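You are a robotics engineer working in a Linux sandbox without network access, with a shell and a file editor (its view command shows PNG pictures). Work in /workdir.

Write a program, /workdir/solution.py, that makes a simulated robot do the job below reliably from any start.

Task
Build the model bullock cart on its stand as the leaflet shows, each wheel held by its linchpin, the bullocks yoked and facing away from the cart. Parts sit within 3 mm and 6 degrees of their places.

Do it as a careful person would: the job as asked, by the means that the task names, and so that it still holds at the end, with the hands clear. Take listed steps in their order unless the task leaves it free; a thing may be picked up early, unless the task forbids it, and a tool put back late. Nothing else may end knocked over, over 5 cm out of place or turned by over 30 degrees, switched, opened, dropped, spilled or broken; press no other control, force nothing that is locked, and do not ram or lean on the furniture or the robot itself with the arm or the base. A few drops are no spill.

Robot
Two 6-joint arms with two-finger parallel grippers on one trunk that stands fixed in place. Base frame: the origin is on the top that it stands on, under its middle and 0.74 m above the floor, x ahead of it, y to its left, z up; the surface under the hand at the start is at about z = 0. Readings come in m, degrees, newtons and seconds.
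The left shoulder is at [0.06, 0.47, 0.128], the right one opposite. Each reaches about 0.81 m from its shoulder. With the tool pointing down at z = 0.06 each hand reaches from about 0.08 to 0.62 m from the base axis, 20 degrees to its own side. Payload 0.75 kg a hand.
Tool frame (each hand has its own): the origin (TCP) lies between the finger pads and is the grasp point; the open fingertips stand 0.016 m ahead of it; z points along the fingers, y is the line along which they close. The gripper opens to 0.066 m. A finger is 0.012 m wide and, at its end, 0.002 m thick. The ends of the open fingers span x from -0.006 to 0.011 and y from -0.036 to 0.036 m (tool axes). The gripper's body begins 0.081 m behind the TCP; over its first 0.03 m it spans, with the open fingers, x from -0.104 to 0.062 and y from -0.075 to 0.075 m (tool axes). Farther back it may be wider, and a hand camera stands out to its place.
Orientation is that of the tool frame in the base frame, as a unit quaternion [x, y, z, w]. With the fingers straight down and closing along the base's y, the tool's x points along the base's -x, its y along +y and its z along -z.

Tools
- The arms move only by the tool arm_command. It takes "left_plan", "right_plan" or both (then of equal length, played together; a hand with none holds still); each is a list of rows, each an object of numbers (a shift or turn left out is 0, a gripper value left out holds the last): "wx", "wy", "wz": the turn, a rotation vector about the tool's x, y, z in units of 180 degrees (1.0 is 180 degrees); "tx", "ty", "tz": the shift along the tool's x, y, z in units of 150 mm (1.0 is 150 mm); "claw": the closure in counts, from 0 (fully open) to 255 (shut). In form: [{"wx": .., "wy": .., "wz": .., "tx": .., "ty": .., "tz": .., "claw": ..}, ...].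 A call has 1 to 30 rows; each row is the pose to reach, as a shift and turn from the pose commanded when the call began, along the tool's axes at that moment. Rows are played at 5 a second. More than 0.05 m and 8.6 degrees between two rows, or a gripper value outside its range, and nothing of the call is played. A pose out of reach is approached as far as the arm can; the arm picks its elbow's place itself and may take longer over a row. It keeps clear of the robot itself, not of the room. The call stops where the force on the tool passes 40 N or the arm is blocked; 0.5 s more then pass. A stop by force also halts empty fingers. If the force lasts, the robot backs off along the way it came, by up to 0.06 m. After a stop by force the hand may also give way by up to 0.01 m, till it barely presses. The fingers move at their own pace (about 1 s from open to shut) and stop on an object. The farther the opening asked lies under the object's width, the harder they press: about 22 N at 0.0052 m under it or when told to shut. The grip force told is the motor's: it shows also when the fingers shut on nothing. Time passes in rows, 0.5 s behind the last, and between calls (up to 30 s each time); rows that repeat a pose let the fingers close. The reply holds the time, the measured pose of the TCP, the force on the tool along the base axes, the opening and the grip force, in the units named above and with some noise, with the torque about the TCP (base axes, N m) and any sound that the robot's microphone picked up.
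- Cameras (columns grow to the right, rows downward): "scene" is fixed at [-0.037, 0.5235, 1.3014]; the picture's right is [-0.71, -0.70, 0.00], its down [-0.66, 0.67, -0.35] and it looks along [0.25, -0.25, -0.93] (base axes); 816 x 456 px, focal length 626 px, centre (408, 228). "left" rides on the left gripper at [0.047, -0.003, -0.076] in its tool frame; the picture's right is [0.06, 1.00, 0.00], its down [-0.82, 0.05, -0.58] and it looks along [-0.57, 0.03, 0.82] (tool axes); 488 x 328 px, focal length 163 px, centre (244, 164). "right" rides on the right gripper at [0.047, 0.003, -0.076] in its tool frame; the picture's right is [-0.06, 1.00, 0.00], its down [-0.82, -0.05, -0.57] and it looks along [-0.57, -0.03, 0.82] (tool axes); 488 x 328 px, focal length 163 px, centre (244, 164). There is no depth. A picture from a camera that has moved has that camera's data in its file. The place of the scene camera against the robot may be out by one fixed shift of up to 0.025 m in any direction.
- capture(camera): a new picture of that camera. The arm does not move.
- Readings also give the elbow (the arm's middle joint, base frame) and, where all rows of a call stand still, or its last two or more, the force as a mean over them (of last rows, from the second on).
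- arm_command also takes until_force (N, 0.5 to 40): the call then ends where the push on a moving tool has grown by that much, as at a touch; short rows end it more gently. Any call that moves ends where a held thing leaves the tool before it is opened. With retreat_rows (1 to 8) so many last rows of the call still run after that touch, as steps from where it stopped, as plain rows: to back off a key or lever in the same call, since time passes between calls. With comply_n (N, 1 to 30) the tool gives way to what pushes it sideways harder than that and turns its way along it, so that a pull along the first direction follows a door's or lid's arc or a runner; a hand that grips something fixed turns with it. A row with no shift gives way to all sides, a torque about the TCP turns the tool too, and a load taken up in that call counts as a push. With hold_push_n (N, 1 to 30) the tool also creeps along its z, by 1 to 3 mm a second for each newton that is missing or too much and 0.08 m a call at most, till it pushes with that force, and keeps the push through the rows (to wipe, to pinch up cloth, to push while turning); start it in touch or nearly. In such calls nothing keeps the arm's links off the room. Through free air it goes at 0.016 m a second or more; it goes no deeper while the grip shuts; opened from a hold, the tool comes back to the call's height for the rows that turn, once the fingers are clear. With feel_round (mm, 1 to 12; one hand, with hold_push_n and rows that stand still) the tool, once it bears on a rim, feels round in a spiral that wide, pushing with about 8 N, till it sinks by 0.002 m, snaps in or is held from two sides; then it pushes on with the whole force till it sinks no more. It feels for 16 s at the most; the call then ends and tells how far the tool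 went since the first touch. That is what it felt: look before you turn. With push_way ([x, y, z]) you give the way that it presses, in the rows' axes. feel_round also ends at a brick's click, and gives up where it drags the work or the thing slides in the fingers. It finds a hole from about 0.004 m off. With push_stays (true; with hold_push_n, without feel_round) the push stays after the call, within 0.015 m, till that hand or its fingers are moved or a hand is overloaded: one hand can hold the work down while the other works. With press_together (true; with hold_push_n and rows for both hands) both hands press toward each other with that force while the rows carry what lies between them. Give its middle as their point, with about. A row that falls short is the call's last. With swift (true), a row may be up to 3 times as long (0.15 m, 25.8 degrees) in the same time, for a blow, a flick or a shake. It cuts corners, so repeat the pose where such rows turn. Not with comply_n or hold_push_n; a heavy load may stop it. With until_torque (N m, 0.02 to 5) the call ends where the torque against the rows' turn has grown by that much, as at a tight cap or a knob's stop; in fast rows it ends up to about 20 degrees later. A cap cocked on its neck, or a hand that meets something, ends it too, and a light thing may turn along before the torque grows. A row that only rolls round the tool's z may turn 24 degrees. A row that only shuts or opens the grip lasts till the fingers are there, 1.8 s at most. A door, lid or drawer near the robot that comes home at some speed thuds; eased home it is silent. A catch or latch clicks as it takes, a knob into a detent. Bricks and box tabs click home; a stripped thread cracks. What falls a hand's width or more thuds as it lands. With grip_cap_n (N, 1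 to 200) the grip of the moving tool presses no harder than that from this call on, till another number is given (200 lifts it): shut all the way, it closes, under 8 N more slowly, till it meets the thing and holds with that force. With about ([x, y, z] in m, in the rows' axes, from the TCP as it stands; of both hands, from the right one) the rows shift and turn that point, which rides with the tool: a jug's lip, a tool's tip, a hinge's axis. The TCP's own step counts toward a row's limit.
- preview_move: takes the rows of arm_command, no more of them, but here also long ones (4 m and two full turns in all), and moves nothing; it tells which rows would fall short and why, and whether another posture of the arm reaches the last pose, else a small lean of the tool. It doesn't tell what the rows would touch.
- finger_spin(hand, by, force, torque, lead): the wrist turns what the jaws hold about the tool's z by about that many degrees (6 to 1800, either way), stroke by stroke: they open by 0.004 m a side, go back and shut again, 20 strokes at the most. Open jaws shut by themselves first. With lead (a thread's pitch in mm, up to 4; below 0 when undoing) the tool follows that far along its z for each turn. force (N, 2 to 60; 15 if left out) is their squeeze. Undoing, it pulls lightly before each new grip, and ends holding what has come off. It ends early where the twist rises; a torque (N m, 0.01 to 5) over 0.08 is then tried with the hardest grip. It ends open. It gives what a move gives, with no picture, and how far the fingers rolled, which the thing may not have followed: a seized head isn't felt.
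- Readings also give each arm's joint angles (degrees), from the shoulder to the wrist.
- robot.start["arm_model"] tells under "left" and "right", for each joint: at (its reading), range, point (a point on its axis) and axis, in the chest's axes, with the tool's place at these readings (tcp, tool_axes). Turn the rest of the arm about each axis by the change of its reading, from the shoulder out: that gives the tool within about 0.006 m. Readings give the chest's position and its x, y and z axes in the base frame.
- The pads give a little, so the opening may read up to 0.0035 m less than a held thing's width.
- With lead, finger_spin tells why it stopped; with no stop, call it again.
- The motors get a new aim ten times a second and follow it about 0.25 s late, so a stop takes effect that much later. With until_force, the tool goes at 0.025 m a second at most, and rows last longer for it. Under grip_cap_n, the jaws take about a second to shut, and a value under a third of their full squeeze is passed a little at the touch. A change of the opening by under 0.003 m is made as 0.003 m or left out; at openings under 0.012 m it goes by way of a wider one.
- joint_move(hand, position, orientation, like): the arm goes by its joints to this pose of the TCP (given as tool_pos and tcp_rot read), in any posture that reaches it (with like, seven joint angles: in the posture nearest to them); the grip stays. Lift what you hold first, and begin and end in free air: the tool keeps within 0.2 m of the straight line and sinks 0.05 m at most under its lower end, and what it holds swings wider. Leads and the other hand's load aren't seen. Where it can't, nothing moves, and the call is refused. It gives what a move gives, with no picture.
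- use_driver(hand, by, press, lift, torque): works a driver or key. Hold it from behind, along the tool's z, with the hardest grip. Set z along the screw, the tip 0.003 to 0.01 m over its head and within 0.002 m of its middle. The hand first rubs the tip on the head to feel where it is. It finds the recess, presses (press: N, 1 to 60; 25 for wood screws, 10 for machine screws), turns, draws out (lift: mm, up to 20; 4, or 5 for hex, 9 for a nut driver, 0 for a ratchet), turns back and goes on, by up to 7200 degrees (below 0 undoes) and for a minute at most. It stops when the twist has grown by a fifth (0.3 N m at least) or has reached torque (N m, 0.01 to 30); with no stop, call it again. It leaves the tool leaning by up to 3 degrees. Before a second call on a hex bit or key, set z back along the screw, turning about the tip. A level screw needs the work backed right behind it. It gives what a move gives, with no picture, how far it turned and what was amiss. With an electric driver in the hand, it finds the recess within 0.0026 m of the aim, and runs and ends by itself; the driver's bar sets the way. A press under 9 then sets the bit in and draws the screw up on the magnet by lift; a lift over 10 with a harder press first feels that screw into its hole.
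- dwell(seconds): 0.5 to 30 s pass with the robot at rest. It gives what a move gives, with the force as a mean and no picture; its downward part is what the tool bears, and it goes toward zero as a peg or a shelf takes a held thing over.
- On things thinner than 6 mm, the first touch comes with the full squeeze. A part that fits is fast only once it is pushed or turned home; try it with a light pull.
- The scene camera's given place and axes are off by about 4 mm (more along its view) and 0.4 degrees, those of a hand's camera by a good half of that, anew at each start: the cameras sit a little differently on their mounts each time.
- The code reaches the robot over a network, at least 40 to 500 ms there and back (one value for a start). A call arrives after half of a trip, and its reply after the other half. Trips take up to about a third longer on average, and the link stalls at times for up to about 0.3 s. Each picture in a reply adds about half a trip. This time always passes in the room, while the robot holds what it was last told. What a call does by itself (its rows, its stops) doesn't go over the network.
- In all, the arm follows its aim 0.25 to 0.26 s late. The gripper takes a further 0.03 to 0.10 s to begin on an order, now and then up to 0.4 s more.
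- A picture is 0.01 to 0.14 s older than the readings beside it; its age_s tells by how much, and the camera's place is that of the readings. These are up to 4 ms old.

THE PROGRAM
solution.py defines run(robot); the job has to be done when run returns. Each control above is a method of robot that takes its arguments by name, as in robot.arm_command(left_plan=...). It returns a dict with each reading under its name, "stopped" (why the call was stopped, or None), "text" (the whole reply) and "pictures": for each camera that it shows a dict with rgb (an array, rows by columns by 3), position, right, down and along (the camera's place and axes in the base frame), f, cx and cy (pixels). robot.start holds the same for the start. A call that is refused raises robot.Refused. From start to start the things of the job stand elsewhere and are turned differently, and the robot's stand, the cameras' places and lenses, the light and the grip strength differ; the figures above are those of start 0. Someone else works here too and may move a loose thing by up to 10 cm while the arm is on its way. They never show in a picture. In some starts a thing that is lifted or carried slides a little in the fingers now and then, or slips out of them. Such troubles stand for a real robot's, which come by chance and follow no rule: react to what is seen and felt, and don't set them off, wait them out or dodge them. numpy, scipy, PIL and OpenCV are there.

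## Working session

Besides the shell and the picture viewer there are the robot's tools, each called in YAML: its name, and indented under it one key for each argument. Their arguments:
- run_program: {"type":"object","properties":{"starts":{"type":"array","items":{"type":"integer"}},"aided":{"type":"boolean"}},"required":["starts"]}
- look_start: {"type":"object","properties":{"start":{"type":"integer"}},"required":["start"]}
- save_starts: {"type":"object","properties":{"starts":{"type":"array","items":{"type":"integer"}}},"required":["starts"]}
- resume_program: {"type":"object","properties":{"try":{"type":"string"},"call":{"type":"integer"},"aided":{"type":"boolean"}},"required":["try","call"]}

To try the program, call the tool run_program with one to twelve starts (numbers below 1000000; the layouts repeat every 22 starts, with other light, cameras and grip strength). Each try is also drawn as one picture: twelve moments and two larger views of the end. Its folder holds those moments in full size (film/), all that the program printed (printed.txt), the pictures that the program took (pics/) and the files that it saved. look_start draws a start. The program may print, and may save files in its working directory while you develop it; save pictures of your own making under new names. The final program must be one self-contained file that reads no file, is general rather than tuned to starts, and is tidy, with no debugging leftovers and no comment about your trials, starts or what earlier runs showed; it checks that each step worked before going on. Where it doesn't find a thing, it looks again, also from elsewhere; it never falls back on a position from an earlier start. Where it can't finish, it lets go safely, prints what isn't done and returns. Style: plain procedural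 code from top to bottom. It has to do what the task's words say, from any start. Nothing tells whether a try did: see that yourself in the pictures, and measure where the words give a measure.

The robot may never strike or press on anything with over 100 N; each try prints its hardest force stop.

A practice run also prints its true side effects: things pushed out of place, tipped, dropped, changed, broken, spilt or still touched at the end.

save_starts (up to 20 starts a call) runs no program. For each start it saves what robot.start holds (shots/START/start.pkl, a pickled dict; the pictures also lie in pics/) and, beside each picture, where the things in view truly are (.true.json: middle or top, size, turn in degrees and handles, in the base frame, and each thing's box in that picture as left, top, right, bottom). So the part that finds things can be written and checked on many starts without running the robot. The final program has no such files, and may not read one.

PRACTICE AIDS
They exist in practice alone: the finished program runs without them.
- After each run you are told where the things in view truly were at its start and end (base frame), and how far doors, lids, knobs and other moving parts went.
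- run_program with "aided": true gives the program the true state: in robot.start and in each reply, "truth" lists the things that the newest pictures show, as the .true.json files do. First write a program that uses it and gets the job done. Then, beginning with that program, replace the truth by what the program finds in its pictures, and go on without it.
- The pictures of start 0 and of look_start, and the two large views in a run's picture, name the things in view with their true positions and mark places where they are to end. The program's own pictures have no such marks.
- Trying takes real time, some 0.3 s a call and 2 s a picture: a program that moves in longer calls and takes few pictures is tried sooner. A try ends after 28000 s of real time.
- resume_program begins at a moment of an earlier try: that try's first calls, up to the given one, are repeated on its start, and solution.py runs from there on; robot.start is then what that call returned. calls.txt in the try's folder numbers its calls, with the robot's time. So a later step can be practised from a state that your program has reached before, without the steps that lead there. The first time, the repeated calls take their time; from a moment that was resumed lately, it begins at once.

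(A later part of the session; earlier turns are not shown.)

```bash
cd /workdir; cat src/p5_motion.py src/p6_looking.py
```

```text
# ---------------------------------------------------------------- room and reach

# The robot's trunk stops each waist at the side where it stands.
LIMITS = {"left": np.array([[-75, -95, -58, -165, 14, -170], [150, 64, 84, 165, 121, 170]]) * DEG,
          "right": np.array([[-150, -95, -58, -165, 14, -170], [75, 64, 84, 165, 121, 170]]) * DEG}
ROOMY, CLUTTER = 25 * MM, 60 * MM


def strain(arm, tools):
    """A cost for each tool pose that grows near the arm's limits and is infinite beyond them."""
    q = joints_at(arm.side, tools) - arm.offsets
    spare = np.minimum(q - LIMITS[arm.side][0], LIMITS[arm.side][1] - q)
    cost = 0.6 * np.exp(-np.maximum(spare, 0) / (8 * DEG)).sum(-1) + 0.15 * q[..., 3] ** 2
    return np.where((spare < 0).any(-1), np.inf, cost)


def moved(pose, cover):
    return np.c_[apply(pose, cover[:, :3]), cover[:, 3]]


def link_balls(side, q):
    """Balls along the upper arm and the forearm."""
    points = linkage(side, q)[1]
    middles = np.vstack([np.linspace(points[1], points[2], 9)[3:], np.linspace(points[2], points[4], 9)])
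    return np.c_[middles, np.full(len(middles), 38 * MM)]


def load_balls(arm, gap=None):
    """Balls that cover the hand and what it holds, in the tool's frame."""
    hand = hand_balls(arm.gap if gap is None else gap)
    return np.vstack([hand, moved(arm.held.pose, arm.held.cover)]) if arm.held else hand


def obstacles(but=None, arm=None):
    """A search tree over the things that no hand holds, the arms' bases and an arm with its next poses."""
    covers = [moved(place_of(body), body.cover) for body in world.things
              if body.known and body is not but and body.parent not in world.arms]
    covers += [moved(frame(shoulder * (1, 1, 0)), BASE_BALLS) for shoulder in SHOULDER.values()]
    points = [cover[:, :3] for cover in covers]
    if arm:
        links = link_balls(arm.side, arm.joints + arm.offsets)
        shell = surface_points(egg((0, 0, 0), (38, 38, 38)), 15) * MM
        points.append((links[:, None, :3] + shell).reshape(-1, 3))
        points += [apply(tool, load_balls(arm)[:, :3]) for tool in [place_of(arm)] + arm.bound_for]
    return cKDTree(np.vstack(points), balanced_tree=False, compact_nodes=False)


def clearances(tree, poses, cover, floor=0.0, clutter=-1.0):
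    """How far, up to ROOMY, some balls are at each pose from the obstacles, a floor and clutter beside the boards."""
    points = cover[:, :3] @ poses[..., :3, :3].swapaxes(-1, -2) + poses[..., None, :3, 3]
    apart = tree.query(points, distance_upper_bound=ROOMY + cover[:, 3].max())[0]
    beside = (points[..., 1] < world.span[0]) | (points[..., 1] > world.span[1])
    height = points[..., 2] - np.where(beside, max(floor, clutter), floor)
    return np.minimum(np.minimum(apart, height) - cover[:, 3], ROOMY)


def room(tree, poses, cover, floor=0.0):
    """The least clearance at each pose for a move that need not go near anything."""
    return clearances(tree, poses, cover, max(floor, world.floor), CLUTTER).min(-1)


# ---------------------------------------------------------------- moving an arm
# A soft joint droops under its load and trails its command by some slack. It stops at the same
# place again only if it arrives the same way, so fine moves end with a run-up of the joints.

RUN_UP = np.array([1.0, 2.0, 1.6, 1.8, 1.8, 1.8]) * DEG
SHOULDER_ONLY = np.eye(6)[1]
FULL_GAP = 66 * MM


class Setback(Exception):
    """A step that did not work out and may be tried again."""


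class Defeat(Exception):
    """Something that keeps the job from being finished."""


def softness(arm, q):
    """Each joint's droop and slack in this posture, from the levers of the hand and the elbow."""
    tool, points, directions = linkage(arm.side, q)
    levers = (np.cross(apply(tool, -0.12 * Z) - points, -Z) * directions).sum(1)
    elbow = np.cross(points[2] - points[1], -Z) @ directions[1]
    droop = levers * (0, 1.97, 1.46, 5.3, 2.4, 0) + 1.04 * elbow * SHOULDER_ONLY
    slack = abs(levers) * (0, 1.72, 0.2, 1.2, 0.4, 0) + (0.125, 0.01, 0.34, 0.134, 0.19, 0.18)
    return droop * DEG, slack * DEG


def take_readings(reply):
    for arm in world.arms:
        axes = Rotation.from_quat(reply[arm.side + "_tcp_rot"]).as_matrix()
        joints = joints_at(arm.side, frame(reply[arm.side + "_tool_pos"], axes))
        if abs(joints - arm.joints).max() > 0:
            set_joints(arm, joints)
        arm.gap = max(reply[arm.side + "_finger_gap"], 0)
        arm.form = hand_shape(arm.gap)


def plan_for(arm, path, gap):
    """The argument that takes an arm through some commanded joint angles."""
    back = inv(tool_at(arm.side, arm.command))
    claw = {} if gap is None else {"claw": int(np.clip(round(255 * (1 - gap / FULL_GAP)), 0, 255))}
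    twists = [to_twist(back @ tool_at(arm.side, q)) / np.repeat([0.15, np.pi], 3) for q in path]
    return {arm.side + "_plan": [dict(zip(("tx", "ty", "tz", "wx", "wy", "wz"), t.tolist()), **claw) for t in twists]}


def play(arm, corners, gap=None):
    """Commands a row, or more for a long step, for each set of joint angles. Tells whether all were played."""
    path = [q for a, b in zip([arm.command, *corners], corners) for q in steps_between(arm, a, b, 0.04, 7.7 * DEG)]
    for first in range(0, len(path), 30):
        piece = path[first:first + 30]
        try:
            reply = world.robot.arm_command(**plan_for(arm, piece, gap))
        except world.robot.Refused:
            return False
        take_readings(reply)
        arm.command = piece[-1]
        if reply["stopped"] or "out of reach" in reply["text"]:
            renew_command(arm)
            return False
    return True


def renew_command(arm):
    """Commands the arm anew, in absolute terms, to about where it is."""
    arm.command = command_for(arm, arm.joints)
    tool = tool_at(arm.side, arm.command)
    with suppress(world.robot.Refused):
        take_readings(world.robot.joint_move(hand=arm.side, position=tool[:3, 3].tolist(),
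                                             orientation=Rotation.from_matrix(tool[:3, :3]).as_quat().tolist()))


def readings_for(arm, tool):
    """The joint readings at which the tool truly has this pose."""
    return joints_at(arm.side, tool @ inv(arm.pose)) - arm.offsets


def command_for(arm, readings, ways=0):
    """The command at which the joints stop at these readings when they arrive in these directions."""
    droop, slack = softness(arm, np.reshape(readings, (-1, 6))[-1])
    return readings - droop - arm.lag.mean(0) + ways * (slack + (arm.lag[1] - arm.lag[0]) / 2)


def allowed(arm, tool, gap):
    """Asks the robot whether it would let the hand have this pose."""
    path = [command_for(arm, readings_for(arm, tool))]
    return "no clear posture" not in world.robot.preview_move(**plan_for(arm, path, gap))["text"]


def set_gap(arm, gap):
    """Works the fingers, with the arm no longer pushing in any direction."""
    play(arm, [command_for(arm, arm.joints)] * 4, gap)


def tools_along(arm, path):
    return np.array([tool_at(arm.side, q + arm.offsets) for q in path])


def steps_between(arm, start, end, length, angle):
    """Joint angles from start (left out) to end, in tool steps of about this length and angle at most."""
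    tools = tools_along(arm, np.linspace(start, end, 9))
    steps = np.array([to_twist(inv(a) @ b) for a, b in zip(tools, tools[1:])])
    count = 8 * max(norm(steps[:, :3], axis=1).max() / length, norm(steps[:, 3:], axis=1).max() / angle)
    return list(np.linspace(start, end, int(count) + 2)[1:])


def route_is_clear(arm, tree, corners):
    """Whether a path keeps clear; near its ends it may be as tight as they are."""
    if np.isinf(strain(arm, tools_along(arm, corners[1:]))).any():
        return False
    path = corners[:1] + [q for a, b in zip(corners, corners[1:]) for q in steps_between(arm, a, b, 0.015, 5 * DEG)]
    tools = tools_along(arm, path)
    clear = room(tree, tools, load_balls(arm))
    from_ends = norm(tools[:, None, :3, 3] - tools[[0, -1], :3, 3], axis=2)
    if (clear < np.minimum((clear[[0, -1]] - 3 * MM + 0.15 * from_ends).min(1), 18 * MM)).any():
        return False
    return room(tree, frame(), np.vstack([link_balls(arm.side, q + arm.offsets) for q in path[1::3]])) > 0


def travel(arm, tool):
    """Goes to a pose round the obstacles, to within the joints' slack."""
    tree, chance = obstacles(arm=arm.other), world.chance
    here, goal = place_of(arm), readings_for(arm, tool)
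    for attempt in range(60):
        corners = [arm.joints]
        for end in (here, tool)[:2 * (attempt > 0)]:
            aside = chance.normal(size=3) * 0.03 * (attempt > 8) - end[:3, 2] * 0.04 * (attempt % 2 == 0)
            corners.append(readings_for(arm, frame(aside + Z * 0.018 * (attempt % 9 + 1)) @ end))
        if attempt > 20:
            corners.insert(2, readings_for(arm, arm.home) + chance.normal(size=6) * 0.15)
        corners = corners[:1] + list(np.clip(corners[1:] + [goal], *(LIMITS[arm.side] + [[1e-4], [-1e-4]])))
        if route_is_clear(arm, tree, corners[:-1] + [goal]):
            break
    else:
        raise Setback("no clear way for the %s arm" % arm.side)
    arm.lag = arm.lag * np.exp(-abs(goal - arm.joints).max() / (25 * DEG))
    path = [arm.command]
    for corner in corners[1:]:
        path += steps_between(arm, path[-1], command_for(arm, corner), 0.03 if arm.held else 0.04, 7.5 * DEG)
        path.append(path[-1])
    if not play(arm, path[1:]):
        raise Setback("the %s arm was stopped on its way" % arm.side)


def park(arm):
    if norm(place_of(arm)[:3, 3] - arm.home[:3, 3]) > 0.03:
        travel(arm, arm.home)
        renew_command(arm)


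def travel_to_any(arm, tools):
    for tool in tools:
        with suppress(Setback):
            travel(arm, tool)
            return True
    return False


def line_between(arm, start, end, step=5 * MM):
    """Joint readings along a straight line of tool poses. Joints that would hardly turn are kept still."""
    twist = to_twist(inv(start) @ end)
    parts = np.linspace(0, 1, int(max(norm(twist[:3]) / step, norm(twist[3:]) / (3 * DEG))) + 2)
    line = np.array([readings_for(arm, start @ from_twist(twist * part)) for part in parts])
    return np.where(np.ptp(line, axis=0) < 0.12 * DEG, line[-1], line)


def follow(arm, line):
    """Moves along a line of readings, taking up the slack of each joint just before it is to turn."""
    ways = np.sign(np.diff(line, axis=0))
    commands = list(command_for(arm, line, np.vstack([ways, ways[-1]])))
    return play(arm, commands + commands[-1:])


def shift(arm, way):
    """Moves the hand straight by a short way in the base frame."""
    here = place_of(arm)
    return follow(arm, line_between(arm, here, frame(way) @ here))


def dip(arm, tool):
    """The turn of the shoulder alone that lowers the tool by a millimetre."""
    return SHOULDER_ONLY * MM / norm((tool[:3, 3] - SHOULDER[arm.side])[:2])


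def off_line(arm, line, points, along, joints=None):
    """How far some points of the hand are from the end of a line, with a weight for the way along it."""
    joints = arm.joints if joints is None else joints
    here, before, end = (apply(tool_at(arm.side, q), points) for q in (joints, line[-2], line[-1]))
    way = unit(end - before)
    return norm(here - end - (1 - along) * way * ((here - end) * way).sum(1, keepdims=True), axis=1).max()


def settle(arm, line, points, along, tolerance, rounds=8):
    """Runs up along a line of readings, and again, until some points of the hand end within the tolerance."""
    still, slack = np.ptp(line, axis=0) == 0, softness(arm, line[-1])[1]
    ways = np.where(still, 1, np.sign(line[-1] - line[-2]))
    for attempt in range(rounds):
        shares = [off_line(arm, line, points, along, line[-1] + error) for error in np.diag(arm.joints - line[-1])]
        again = ~still | (np.array(shares) > 0.4 * tolerance)
        aims = command_for(arm, line, ways)
        aims[2:] -= 0.7 * slack * still
        path = steps_between(arm, arm.command, aims[0] - ways * 2 * slack, 0.015, 6 * DEG)
        path += [aims[0] - ways * RUN_UP * part for part in (1, 1, 0.5)] + list(aims) + [aims[-1]]
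        if not play(arm, np.where(again, path, arm.command)):
            raise Setback("the %s arm was stopped near its goal" % arm.side)
        error = np.clip(arm.joints - line[-1], -1.5 * DEG, 1.5 * DEG) * again
        arm.lag = arm.lag + error / (1 + 0.7 * attempt) * np.where([ways > 0, ways < 0], 1, 0.7)
        note("settle", attempt, off_line(arm, line, points, along) / MM, (arm.joints - line[-1]) / DEG, ways * again)
        if off_line(arm, line, points, along) < tolerance * (1 + 0.12 * attempt):
            break
        if attempt > 1 and off_line(arm, line, points, along) > 3.5 * MM:
            raise Setback("something is in the way of the %s hand" % arm.side)


# ---------------------------------------------------------------- looking

MOUNTS = {"left": from_twist([0.04705, -0.0027, -0.0752, -0.48996, -0.46076, 1.45931]),
          "right": from_twist([0.04705, 0.0028, -0.0766, -0.46829, -0.49793, 1.57509])}
CLEAR_RAY = unit(np.array([-0.2, 0, 1]))


def upright(x, y, z, heading=0):
    """A tool pose with the fingers down."""
    return frame((x, y, z)) @ turn(Z, heading * DEG) @ turn(Y, np.pi)


def set_up(robot):
    world.robot, world.chance, world.doubt = robot, np.random.default_rng(1), np.zeros((0, 0))
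    world.bodies, world.things, world.arms = [], [], []
    world.floor, world.span = 0, (-1, 1)
    for side, s in zip(SHOULDER, SIDES):
        arm = new_body(side, None, frame(), WOBBLE)
        arm.side, arm.held, arm.bound_for, arm.home = side, None, [], upright(0.27, 0.42 * s, 0.2)
        arm.joints, arm.offsets, arm.lag = np.zeros(6), np.zeros(6), np.zeros((2, 6))
        arm.offset_slot = new_states(np.diag((np.array([1.5, 1, 1, 4, 1.2, 1.5]) * DEG) ** 2))
        arm.camera = new_body(side + " camera", None, MOUNTS[side], spread(2, 0.3), arm)
        world.arms.append(arm)
    take_readings(robot.start)
    for arm, other in zip(world.arms, world.arms[::-1]):
        arm.other = other
        renew_command(arm)
        arm.lens = as_picture(arm, robot.start["pictures"][arm.side])


def new_thing(name, form, twins=(frame(),), rests=[(0, 0, 0)]):
    body = new_body(name, form, frame(), spread(1, 1))
    body.known, body.cover, body.twins = False, skin(form), np.array(twins)
    body.rests = resting_poses(form, body.twins, rests)
    world.things.append(body)
    return body


def put(body, pose, doubt):
    """Forgets where a thing was and takes it to be at this pose, with a doubt given in the base's axes."""
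    world.doubt[body.slot], world.doubt[:, body.slot] = 0, 0
    body.pose, body.parent, body.known = pose, None, True
    loosen(body, own_doubt(body, doubt, frame(middle_of(body))))


def postures():
    return [(arm.joints, arm.form) for arm in world.arms]


def as_picture(arm, shot):
    rgb = shot["rgb"].astype(np.float32)
    return Record(arm=arm, postures=postures(), rgb=rgb, light=(rgb / 255) ** 2.2, f=shot["f"],
                  centre=np.array([shot["cx"], shot["cy"]]) - 0.5)


def take_picture(arm):
    return as_picture(arm, world.robot.capture(camera=arm.side)["pictures"][arm.side])


def own_hand(arm):
    """The hand as it blocks the view of its own camera."""
    return arm.form, inv(arm.camera.pose)


def middle_of(body):
    return apply(place_of(body), body.form.middle)


def share_in_view(picture, body):
    """The share of a body that is in the picture and not behind the fingers."""
    points = apply(relative(picture.arm.camera, body)[0], body.cover[::7, :3])
    return (in_frame(picture, pixels(picture, points)) & ~hidden(*own_hand(picture.arm), points)).mean()


SLID, JOGGED, SLIPPED = spread((2.5, 2.5, 0), (0, 0, 1.2)), spread(1.5, 3), spread((1.3, 0.4, 1.3), (1.3, 4, 1.3))


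def likely_shift(body):
    """The doubt of a body that was disturbed. A held one mostly slides down between the pads."""
    if body.parent in world.arms:
        tool = place_of(body.parent)
        down = np.r_[tool[2, :3] * (1, 0, 1) * 2 * MM, 0, 0, 0]
        return own_doubt(body, SLIPPED + np.outer(down, down), tool @ frame((TIP - 5 * Z) * MM))
    return own_doubt(body, SLID if body is world.stand else JOGGED, frame(middle_of(body)))


def disturb(body, size):
    loosen(body, likely_shift(body) * size**2)


def is_sound(fit):
    return bool(fit.count >= 15 and fit.support > 0.5 and fit.evidence > -0.1 and fit.surprise < 45)


def see(picture, body, widenings=(0, 1, 3.5)):
    """Fits a body, farther afield while the fit is poor, and takes the best fit in. None: it is not in view."""
    best, extra = None, 0
    for wider in widenings:
        fit = fit_body(picture, body, likely_shift(body) * wider**2)
        if fit and (not best or fit.score > best.score + 0.025 + 0.4 / len(fit.edges.uv) ** 0.5):
            best, extra = fit, likely_shift(body) * wider**2
        if not best or best.merit > 0.72:
            break
    good = best and is_sound(best)
    log_fit(picture, body, best, good, extra)
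    if good:
        loosen(body, extra)
        take_fit(picture, body, best)
        body.misses = 0
    elif best and best.edges.weight.sum() > 40:
        body.misses += 1
    return good


def placed_picture(arm, body):
    """A new picture for a body, with the camera placed by the landmarks and by the hand that holds the body."""
    picture = take_picture(arm)
    for mark in world.landmarks + [world.bed] * world.bed.done:
        if mark.known and mark is not body:
            see(picture, mark, (0,) if mark.form is BOARD else (0, 1, 3.5))
    if body is arm.other.held:
        see(picture, arm.other, (0,))
    return picture


def look(arm, body):
    return see(placed_picture(arm, body), body)


def views_of(arm, point, distances, steepest, flattest):
    """Tool poses, the easiest first, from which the camera looks past the fingers at a point."""
    chance, count = world.chance, 2500
    angles = np.c_[chance.uniform(0, 360, count), 180 - chance.uniform(steepest, flattest, count),
                   chance.uniform(0, 360, count)]
    tools = np.tile(frame(), (count, 1, 1))
    tools[:, :3, :3] = Rotation.from_euler("ZYZ", angles, degrees=True).as_matrix()
    seen_at = arm.camera.pose[:3, 3] + CLEAR_RAY * chance.uniform(*distances, (count, 1))
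    tools[:, :3, 3] = point - (tools[:, :3, :3] @ seen_at[..., None])[..., 0]
    costs = strain(arm, tools) + 0.25 * abs(joints_at(arm.side, tools) - arm.joints).max(1)
    costs[norm((tools[:, :3, 3] - SHOULDER[arm.side])[:, :2], axis=1) < 0.17] = np.inf
    order = np.argsort(costs)[:min(200, np.isfinite(costs).sum())]
    tree = obstacles(arm=arm.other if arm.other.held else None)
    order = order[room(tree, tools[order], load_balls(arm), 0.02) > 16 * MM]
    return tools[order], costs[order]


def view_gain(arm, tool, body, ahead):
    """How much a picture from this pose would tell of a body, once that and its holder have moved ahead."""
    view = inv(tool @ arm.camera.pose)
    others = [other for other in world.things if other.known and other is not body]
    blockers = [own_hand(arm)] + [(other.form, view @ place_of(other)) for other in others]
    if arm.other.held:
        blockers.append((arm.other.form, view @ ahead @ place_of(arm.other)))
    edges = outline(arm.lens, body.form, view @ ahead @ place_of(body), blockers)
    weight = edges.weight.copy()
    for other in set(others) & set(world.parts) - {getattr(body, "base", None)}:
        weight[hidden(other.form, view @ place_of(other), edges.points * 3)] *= 0.15
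    doubt = world.doubt[body.slot, body.slot] + 0.03 * likely_shift(body)
    return np.linalg.slogdet(np.eye(6) + 5 * doubt @ (edges.slope.T * weight) @ edges.slope)[1]


def good_views(arm, body, distances, ahead=frame()):
    """The tool poses from which an empty hand's camera would learn most about a body."""
    tools, costs = (column[:45] for column in views_of(arm, apply(ahead, middle_of(body)), distances, 10, 100))
    gains = np.array([view_gain(arm, tool, body, ahead) for tool in tools])
    useful = np.flatnonzero(gains > 2)
    note("views", arm.side, body.name, len(useful), len(tools), float(gains.max(initial=0)), distances)
    return tools[useful[np.argsort(1.5 * costs[useful] - gains[useful])[:3]]]


def free_arms(point):
    """The arms that hold nothing, the nearest to a point first."""
    return sorted((arm for arm in world.arms if not arm.held), key=lambda arm: norm(point - SHOULDER[arm.side]))


def view_of(body):
    """A picture of a body from a good place, if a free hand can get to one."""
    near = 0.1 + 0.5 * body.form.radius
    for distances, arm in itertools.product(((near, near + 0.06), (0.2, 0.3)), free_arms(middle_of(body))):
        tools = good_views(arm, body, distances)
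        if len(tools) and not arm.other.held:
            park(arm.other)
        if travel_to_any(arm, tools):
            return placed_picture(arm, body)
    return None


def inspect(body):
    """Looks at a body from a good place. Tells whether it was seen."""
    picture = view_of(body)
    return picture and see(picture, body)


def vagueness(body, base, points):
    """The largest standard deviation of some points of a body against a base."""
    slopes = [adjoint(frame(-point))[:3] @ relative(base, body)[1] for point in points]
    return max(np.linalg.eigvalsh(slope @ world.doubt @ slope.T)[-1] for slope in slopes) ** 0.5
```

```bash
cd /workdir; cat src/p6x_search.py src/p9_job.py dev/harness.py dev/lib.py
```

```text
# ---------------------------------------------------------------- finding things

WORK_AREA = np.array([(0.08, -0.34), (0.56, 0.72)])
SPOTS = np.array([(x, y, 0.02) for k, y in enumerate(np.linspace(-0.22, 0.62, 7)) for x in (0.21, 0.38)[::(-1) ** k]])
# The boards raise or sink what lies on them by about this much from a middle height.
SUPPORT = 10 * MM


def resting_poses(form, twins, rests):
    """The distinct ways in which a shape may lie on a level top, with its middle over the origin."""
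    poses = []
    for rest, spin in itertools.product(rests, ROUND):
        axes = spin @ from_twist(np.r_[0, 0, 0, rest] * DEG)
        if all(abs((axes @ twins - other)[:, :3, :3]).max((1, 2)).min() > 0.01 for other in poses):
            poses.append(frame(-apply(axes, form.middle) * (1, 1, 0) - apply(axes, form.corners)[:, 2].min() * Z) @ axes)
    return poses


def rays_through(picture, uv):
    return np.c_[(uv - picture.centre) / picture.f, np.ones(len(uv))]


def places_by_colour(picture, body, height, size):
    """Places at a height that the picture shows near the body's chief colour, where nothing known has it."""
    camera = place_of(picture.arm.camera)
    mask = likeness(picture, body.form.solids[0].paint, 0.7) > 0.5
    rays = rays_through(picture, np.c_[columns, rows])
    ways = rays @ camera[:3, :3].T
    reach = (camera[2, 3] / np.maximum(-ways[:, 2], 0.01))[:, None]
    spots = (camera[:3, 3] + ways * reach)[:, :2]
    free = np.flatnonzero(((spots > WORK_AREA[0] - 0.05) & (spots < WORK_AREA[1] + 0.05)).all(1))
    for other in world.arms + world.parts + [world.leaflet]:
        if other.known:
            free = free[~hidden(other.form, inv(camera) @ place_of(other), (rays * reach)[free], 2.5 / picture.f)]
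    mask = np.zeros(mask.shape, np.uint8)
    mask[rows[free], columns[free]] = 1
    step = int(np.clip(size / 9, 1, 6))
    rows, columns = np.nonzero(cv2.dilate(mask, np.ones((int(0.7 * size) | 1,) * 2))[::step, ::step])
    ways = unit(rays_through(picture, step * np.c_[columns, rows])) @ camera[:3, :3].T
    places = camera[:3, 3] + ways * ((camera[2, 3] - height) / np.maximum(-ways[:, 2], 0.01))[:, None]
    near = norm(places - camera[:3, 3], axis=1) < 0.3 + 4 * body.form.radius
    return places[near & ((places[:, :2] > WORK_AREA[0]) & (places[:, :2] < WORK_AREA[1])).all(1)]


def sightings(picture, body):
    """A few poses, well apart, at which a picture may show a thing at rest."""
    camera, form, found = place_of(picture.arm.camera), body.form, []
    view, size = inv(camera), picture.f * form.radius / camera[2, 3]
    blur, floor = int(np.clip(size / 12 + 0.5, 1, 5)), SUPPORT * (body in world.parts)
    heights = np.round([apply(rest, form.middle)[2] for rest in body.rests], 3)
    for height in set(heights):
        places = places_by_colour(picture, body, floor + height, size) - height * Z
        cells = np.unique(np.round(unit(places - camera[:3, 3])[:, :2] / 0.35), axis=0, return_inverse=True)[1].ravel()
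        for cell, rest in itertools.product(set(cells), np.array(body.rests)[heights == height]):
            here = places[cells == cell]
            edges = outline(picture, form, view @ frame(here.mean(0)) @ rest, [own_hand(picture.arm)])
            if len(edges.uv) > 15:
                moves = np.tile(frame(), (len(here), 1, 1))
                moves[:, :3, 3] = (here - here.mean(0)) @ camera[:3, :3]
                scores = (merits(picture, thinned(edges, 100), moves, blur) - CHANCE_MERIT) * edges.weight.sum() ** 0.25
                found += [(scores[k], frame(here[k]) @ rest) for k in np.argsort(-scores)[:3]]
    poses = []
    for score, pose in sorted(found, key=lambda pair: -pair[0]):
        corners = form.corners[::len(form.corners) // 8]
        if all(norm(apply(pose, corners) - apply(other, corners), axis=1).max() > 0.45 * form.radius for other in poses):
            poses.append(pose)
        if len(poses) == 5:
            break
    return poses


def recall(postures):
    """Puts the arms, in thought, as they were when a picture was taken."""
    for arm, (joints, form) in zip(world.arms, postures):
        set_joints(arm, joints)
        arm.form = form


def put_at_rest(body, pose, lean, mm, degrees):
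    tilt, sunk = (lean, 0.7 * SUPPORT / MM) if body in world.parts else (0.05, 0.3)
    put(body, pose, spread((mm, mm, sunk), (tilt, tilt, degrees)))


@lru_cache(300)
def guesses(picture, body, lean):
    """The best sightings of a thing in a picture, each with its fit."""
    recall(picture.postures)
    found = []
    for pose in sightings(picture, body):
        put_at_rest(body, pose, lean, 3 + 0.04 * body.form.radius / MM, 6)
        fit = fit_body(picture, body) if share_in_view(picture, body) > 0.55 else None
        if fit and fit.evidence > -0.4:
            found.append(Record(picture=picture, pose=pose, fit=fit, promise=fit.evidence * fit.merit + 1))
    return sorted(found, key=lambda guess: -guess.promise)[:3]


def try_out(body, guess, pictures, lean):
    """Takes a guess for true and follows it through the other pictures. Gives the evidence of each."""
    recall(guess.picture.postures)
    put_at_rest(body, guess.pose, lean, 40, 20)
    take_fit(guess.picture, body, guess.fit)
    loose, evidence, shown = body in world.parts, [guess.fit.evidence], []
    for picture in pictures:
        recall(picture.postures)
        share, distance = share_in_view(picture, body), norm(middle_of(body) - place_of(picture.arm.camera)[:3, 3])
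        if picture is not guess.picture and share > (0.6 if loose else 0.3) and distance < 0.3 + 3 * body.form.radius:
            shown.append((distance / share, picture))
    for _, picture in sorted(shown, key=lambda pair: pair[0])[:4 if loose else 11]:
        recall(picture.postures)
        fit = fit_body(picture, body)
        if fit:
            evidence.append(fit.evidence)
            if is_sound(fit) and (loose or fit.merit > 0.6):
                take_fit(picture, body, fit)
    log_try(body, guess, evidence)
    return np.array(evidence)


def beliefs():
    return world.doubt.copy(), [dict(vars(body)) for body in world.bodies]


def believe(doubt, bodies):
    world.doubt = doubt.copy()
    for body, values in zip(world.bodies, bodies):
        vars(body).update(values)


def identify(body, pictures, lean):
    """Puts a thing where some pictures agree best that it is; it counts as known if they bear that out."""
    now, before = postures(), beliefs()
    found = [guess for picture in pictures for guess in guesses(picture, body, lean)]
    best, after = np.array([-1.0]), before
    for guess in sorted(found, key=lambda guess: -guess.promise)[:8 if body in world.parts else 4]:
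        believe(*before)
        evidence = try_out(body, guess, pictures, lean)
        guess.promise = min(guess.promise, evidence.sum() + 1)
        if evidence.sum() > best.sum():
            best, after = evidence, beliefs()
    believe(*after)
    if best.sum() < 1.3 or (best > 0.1).sum() < 2 or best.mean() < 0.3:
        pose = body.pose
        believe(*before)
        body.pose, body.known = pose, False
    note("identify", body.name, body.known, best, middle_of(body) / MM)
    recall(now)


def pictures_of(point, arms, distance):
    """A picture of a point from above, with the first of some arms that gets there."""
    for arm in arms:
        with suppress(Setback):
            tools = views_of(arm, point, (distance, distance + 0.04), 0, 40)[0][:25]
            if len(tools):
                park(arm.other)
            if travel_to_any(arm, world.chance.permutation(tools)[:3]):
                return [take_picture(arm)]
    return []


def keep_above_the_unknown():
    heights = [apply(rest, body.form.corners)[:, 2].max() for body in world.landmarks + world.parts
               for rest in body.rests if not body.known]
    world.floor = max(heights, default=0) + SUPPORT


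def find(body, pictures):
    """Looks from ever more places, adding to the pictures, until a thing is found."""
    body.known, looked = False, [-9 * Z]
    keep_above_the_unknown()
    for attempt in range(45):
        identify(body, pictures, 2 if attempt < 20 else 12)
        if body.known:
            break
        point, distance = np.clip(middle_of(body), (*WORK_AREA[0], 0), (*WORK_AREA[1], 0.09)), world.floor + 0.11
        if (norm(looked - point, axis=1) < 0.03).sum() >= 2:
            visits = (norm(SPOTS[:, None] - looked, axis=2) < 0.01).sum(1)
            point, distance = SPOTS[np.argmin(visits + norm(SPOTS - point, axis=1))], 0.22
        looked.append(point)
        pictures += pictures_of(point, free_arms(point), distance)
    world.floor, body.misses = 0, 0
    if not body.known:
        raise Defeat("the %s is nowhere to be seen" % body.name)


def survey():
    """Looks over the table with both hands and finds the stand, the boards and the parts."""
    keep_above_the_unknown()
    pictures = []
    for arm in world.arms:
        for gap in (20 * MM, FULL_GAP):
            set_gap(arm, gap)
            picture = take_picture(arm)
            see(picture, arm, (0,))
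        pictures.append(picture)
    left, right = world.arms
    for arm, spots in ((right, SPOTS[SPOTS[:, 1] < 0.25][::-1]), (left, SPOTS[SPOTS[:, 1] > 0.05])):
        for spot in spots:
            pictures += pictures_of(spot, [arm], 0.23)
    for body in world.landmarks:
        find(body, pictures)
    # The leaflet leans away behind all three, and other things lie to either side of them.
    corners = np.vstack([apply(place_of(body), body.form.corners) for body in world.landmarks])
    world.span = corners[:, 1].min() - 0.02, corners[:, 1].max() + 0.06
    put(world.leaflet, frame((corners[:, 0].max() + 0.01, middle_of(world.stand)[1], 0)), spread(1, 1))
    for part in sorted(world.parts, key=lambda part: -part.form.radius):
        find(part, pictures)


# ---------------------------------------------------------------- the job


def advance(part):
    """Does the next thing that a part needs."""
    for arm in world.arms:
        if arm.held and arm.held is not part:
            set_down(arm)
    if world.stand.misses > 1:
        confirm(world.stand)
    if part.base is world.bed and world.bed.misses > 1:
        check(world.bed)
    elif part.parent in world.arms:
        goal, grip = plan_held(part.parent, part)
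        if grip:
            hand_over(part.parent, part, grip)
        else:
            seat(part.parent, part, goal)
    else:
        confirm(part)
        if is_seated(part):
            attach(part, part.base)
            check(part)
        if not part.done:
            pick(part)


def build():
    """Works through the parts in their order. After every third setback a part is laid down and taken anew."""
    for _ in range(250):
        part = next((part for part in world.parts if not part.done), None)
        if not part:
            return
        try:
            advance(part)
        except Setback as setback:
            say(setback)
            part.tries += 1
            if part.tries > 15:
                raise Defeat(setback) from None
            if part.tries % 3 == 0 and part.parent in world.arms:
                with suppress(Setback):
                    set_down(part.parent)
        checkpoint(part.name + " done" * part.done)
    raise Defeat("the work makes no headway")


def review():
    """Looks the whole cart over once more."""
    unsure = list(world.parts)
    for part in unsure:
        disturb(part, 0.5)
    for part in world.parts * 2:
        with suppress(Setback):
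            picture = part in unsure and view_of(part)
            for other in list(unsure) if picture else []:
                if see(picture, other) and vagueness(other, other.base, [other.form.middle]) < 0.6 * MM and is_seated(other):
                    unsure.remove(other)
    note("review", [part.name for part in unsure])
    for part in unsure:
        part.done = False


def run(robot):
    set_up(robot)
    list_things()
    try:
        survey()
        checkpoint("survey")
        for _ in range(3):
            build()
            review()
            if all(part.done for part in world.parts):
                break
    except (Setback, Defeat) as trouble:
        print("Stopped:", trouble)
    for arm in world.arms:
        with suppress(Setback):
            if arm.held:
                set_down(arm)
    for arm in world.arms * 2:
        with suppress(Setback):
            park(arm)
    left = [part.name for part in world.parts if not part.done]
    print("Not in place: " + ", ".join(left) if left else "The cart is built.")
"""development only: logging, truth"""
from lib import *
import lib,os
LOG=[]; T0=time.time(); NPIC=[0]; TRUTH={}
np.set_printoptions(precision=2,suppress=True,linewidth=200)
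OUT=open('notes.txt','w') if os.getcwd().startswith('/workdir/runs') else sys.stdout
def note(*a):
    OUT.write(f'[{Rob.calls}] '+' '.join(f'{x:.2f}' if isinstance(x,float) else str(x) for x in a)+'\n'); OUT.flush()
def say(*a): note(*a); print(f'[{Rob.calls}]',*[f'{x:.2f}' if isinstance(x,float) else x for x in a])
class Rob:
    calls=0
    def __init__(s,robot): s.r=robot; s.start=robot.start; s.Refused=robot.Refused; s.keep(robot.start)
    def keep(s,r):
        if r.get('truth'):
            s.truth=r['truth']
            for t in r['truth']: TRUTH.setdefault(t['name'],[]).append(t)
    def __getattr__(s,n):
        if n.startswith('__'): raise AttributeError(n)
        def f(**kw):
            r=getattr(s.r,n)(**kw); Rob.calls+=1; s.keep(r)
            if n!='capture': s.last=r
            if r.get('stopped') or 'out of reach' in r.get('text',''): note('!!',n,r.get('stopped'),' '.join(l for l in r['text'].split('\n') if not l.startswith(('left_','right_','chest')))[:400])
            return r
        return f
def state():
    return dict(span=world.span,doubt=world.doubt.copy(),bodies={b.name:dict(pose=b.pose.copy(),parent=b.parent and b.parent.name,known=b.known,**({k:np.copy(getattr(b,k)) for k in('joints','offsets','lag','command','gap')} if b.side else {}),
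        held=b.held.name if b.side and b.held else None,extra={k:v for k,v in vars(b).items() if k in('done','tries','misses','goal')}) for b in world.bodies})
def restore(S):
    world.doubt=S['doubt'].copy(); world.span=S.get('span',(-1,1)); N={b.name:b for b in world.bodies}
    for n,d in S['bodies'].items():
        b=N[n]; b.pose=d['pose'].copy(); b.parent=N.get(d['parent']); b.known=d['known']; vars(b).update(d.get('extra',{}))
        if b.side:
            for k in('joints','offsets','lag','command'): setattr(b,k,d[k].copy())
            b.gap=float(d['gap']); b.form=hand_shape(b.gap); b.held=N.get(d['held'])
def checkpoint(tag=''):
    pickle.dump(state(),open(f'cp{Rob.calls}.pkl','wb')); note('CHECKPOINT',Rob.calls,tag,'real %.0f'%(time.time()-T0))
_take=lib.take_picture
def take_picture(arm):
    p=_take(arm); p.n=len(LOG)
    LOG.append(dict(call=Rob.calls,side=arm.side,rgb=p.rgb.astype(np.uint8),f=p.f,centre=p.centre,state=state(),fits=[],truth=getattr(world.robot,'truth',None)))
    return p
def log_try(b,g,ev): pass
lib.log_try=log_try
def log_fit(p,body,fit,good,extra=0):
    if fit: fit.extra=extra
    if not hasattr(p,'n'): return
    if fit:
        LOG[p.n]['fits'].append(Record(name=body.name,uv=fit.edges.uv.astype(np.float32),good=fit.edges.good,ok=good,text=f'{body.name} n{fit.count} s{fit.support:.2f} m{fit.merit:.2f} e{fit.evidence:.1f} x{getattr(fit,"surprise",0):.0f}'+(' WIDE' if np.any(getattr(fit,'extra',0)) else ''),pose=fit.pose))
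        if (body not in world.landmarks and not getattr(body,'done',0) and not body.side) or (not good and fit.count>60) or (good and np.any(fit.extra)): note(f' pic{p.n}',p.arm.side[0],LOG[p.n]['fits'][-1].text,'' if good else 'REJECT')
    elif body not in world.landmarks and not getattr(body,'done',0) and not body.side: note(f' pic{p.n}',p.arm.side[0],body.name,'not in view')
def save(): pickle.dump(LOG,open('log.pkl','wb'))
lib.note=note; lib.log_fit=log_fit; lib.take_picture=take_picture
def Rz(d): return turn(Z,d*DEG)
def truth_pose(t):
    n=t['name']; c=np.array(t['centre']); y=t.get('yaw',0); up=t.get('tilt',0)<45; f=t.get('foot_top_z',[0])[0]
    at=lambda R,mid:frame(c-R[:3,:3]@np.array(mid)*MM)@R
    if n=='cart stand': return frame(c*[1,1,0])@Rz(y-90)
    if 'board' in n: return frame(c*[1,1,0])@Rz(y+90)
    if n=='cart leaflet': return frame((c[0]-.0965,c[1],0))@Rz(y+90)
    if n=='cart wheel': return at(Rz(y)@turn(X,np.pi/2) if not up else Rz(y),(0,0,0))
    if n=='brass linchpin': return at(Rz(y) if up else Rz(y)@turn(X,np.pi/2),(0,0,18.5))
    if 'doll' in n: return at(Rz(y),(0,0,20.7))
    if 'bullock' in n: return at(Rz(y-90),(10,0,42.7))
    if n=='cart bed': return at(Rz(y-90),(-9.5,0,13))
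    if 'rail' in n: return at(Rz(y+90),(0,0,21.5))
    if 'yoke' in n: return at(Rz(y+90),(0,0,5))
lib.say=say; lib.checkpoint=checkpoint
NAMES={'cart stand':['stand'],'cart wheel board':['first board'],'cart body board':['second board'],'cart leaflet':['leaflet'],'cart wheel':['left wheel','right wheel'],'brass linchpin':['left linchpin','right linchpin'],'white toy bullock':['white bullock'],'black toy bullock':['black bullock'],'cart bed':['bed'],'cart side rail':['left rail','right rail'],'green peg doll':['doll'],'cart yoke':['yoke']}
def init_truth():
    B={b.name:b for b in world.things}
    for n,T in TRUTH.items():
        for t in sorted(T,key=lambda t:t['centre'][1]):
            free=[B[k] for k in NAMES.get(n,[]) if not B[k].known]
            if free and not any(B[k].known and norm(middle_of(B[k])-t['centre'])<.015 for k in NAMES[n]):
                b=free[0]; put(b,truth_pose(t),spread((2,2,.3),(.05,.05,1)) if b in world.landmarks else spread(1.5,1.5))
def calib():
    init_truth()
    for a,pts in zip(world.arms,([(.33,.2,.02),(.35,.42,.02),(.22,.55,.02),(.2,.36,.02),(.35,.1,.02)],[(.35,-.04,.02),(.35,.12,.02),(.3,-.1,.02)])):
        see(take_picture(a),a,(0,)); park(a.other)
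        for p in pts:
            V,c=views_of(a,np.array(p),(.22,.3),10,45); travel(a,V[min(5,len(V)-1)]); look(a); init_truth()
        set_gap(a,.02); see(take_picture(a),a,(0,)); set_gap(a,.066)
        note(a.side,a.offsets/DEG,to_twist(inv(MOUNTS[a.side])@a.camera.pose)*U6)
    say('unknown',[b.name for b in world.things if not b.known])
def start_no(): return int(os.getcwd().split('start')[-1])
def survey_truth():
    init_truth()
    for a in world.arms: see(take_picture(a),a,(0,))
    for a,pts in zip(world.arms,([(.38,.2),(.4,.42),(.22,.55),(.22,.35),(.22,.12)],[(.4,-.02),(.36,-.17),(.22,-.08),(.3,.12)])):
        park(a.other)
        for p in pts:
            V,c=views_of(a,np.r_[p,.02],(.26,.31),0,35); travel_to_any(a,V[:5]); look(a); init_truth()
        set_gap(a,.02); see(take_picture(a),a,(0,)); set_gap(a,.066)
    say('unknown',[b.name for b in world.things if not b.known])
import glob,pickle,sys,time
for _f in sorted(glob.glob('/workdir/src/p*.py')): exec(compile(open(_f).read(),_f,'exec'))
np.set_printoptions(precision=2,suppress=True,linewidth=200)
U6=np.array([1e3,1e3,1e3,57.3,57.3,57.3])
def mkpic(p):
    R=Rotation.from_matrix(np.array([p['right'],p['down'],p['along']],float).T).as_matrix()
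    return Record(rgb=p['rgb'].astype(np.float32),light=(p['rgb'].astype(np.float32)/255)**2.2,f=p['f'],centre=np.array([p['cx']-.5,p['cy']-.5]),paints={},given=frame(p['position'],R))
def draw(pic,EE,s=2,crop=None,text='',r=None):
    im=cv2.resize(pic.rgb[...,::-1].astype(np.uint8),None,fx=s,fy=s,interpolation=cv2.INTER_CUBIC)
    for E in EE:
        for i,p in enumerate(E.uv):
            ok=E.good[i] if hasattr(E,'good') else None
            cv2.circle(im,tuple(int(round(x)) for x in((p+.5)*s-.5)*16),int(16*(r or 0.5+s/8)),(255,255,0) if ok is None else (0,255,0) if ok else (255,0,255),-1,cv2.LINE_AA,4)
    if crop is not None:
        c=[int(max(0,v)*s) for v in crop]; im=im[c[1]:c[3],c[0]:c[2]].copy()
    if im.size==0: im=np.zeros((20,20,3),np.uint8)
    cv2.putText(im,text,(3,14),0,.5,(0,0,0),3); cv2.putText(im,text,(3,14),0,.5,(255,255,255),1)
    return im
def tile(ims,cols,out='/workdir/w/a.png'):
    ims=list(ims); H=max(i.shape[0] for i in ims); W=max(i.shape[1] for i in ims)
    ims=[cv2.copyMakeBorder(i,0,H-i.shape[0],0,W-i.shape[1],0) for i in ims]
    while len(ims)%cols: ims.append(ims[0]*0)
    cv2.imwrite(out,np.vstack([np.hstack(ims[i:i+cols]) for i in range(0,len(ims),cols)]))
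def zoom(pic,EE,size=380,text='',pad=8,centre=None):
    uv=np.vstack([E.uv for E in (centre or EE)]); c=(uv.min(0)+uv.max(0))/2; h=np.ptp(uv,axis=0).max()/2+pad; s=size/2/h
    M=np.array([[s,0,size/2-s*c[0]],[0,s,size/2-s*c[1]]]); im=cv2.warpAffine(pic.rgb[...,::-1].astype(np.uint8),M,(size,size),flags=cv2.INTER_CUBIC)
    for E in EE:
        for i,p in enumerate(E.uv):
            ok=E.good[i] if hasattr(E,'good') else None
            cv2.circle(im,tuple(int(round(x)) for x in(M@[*p,1])*16),16,(255,255,0) if ok is None else (0,255,0) if ok else (255,0,255),-1,cv2.LINE_AA,4)
    cv2.putText(im,text,(3,14),0,.5,(0,0,0),3); cv2.putText(im,text,(3,14),0,.5,(255,255,255),1)
    return im
```

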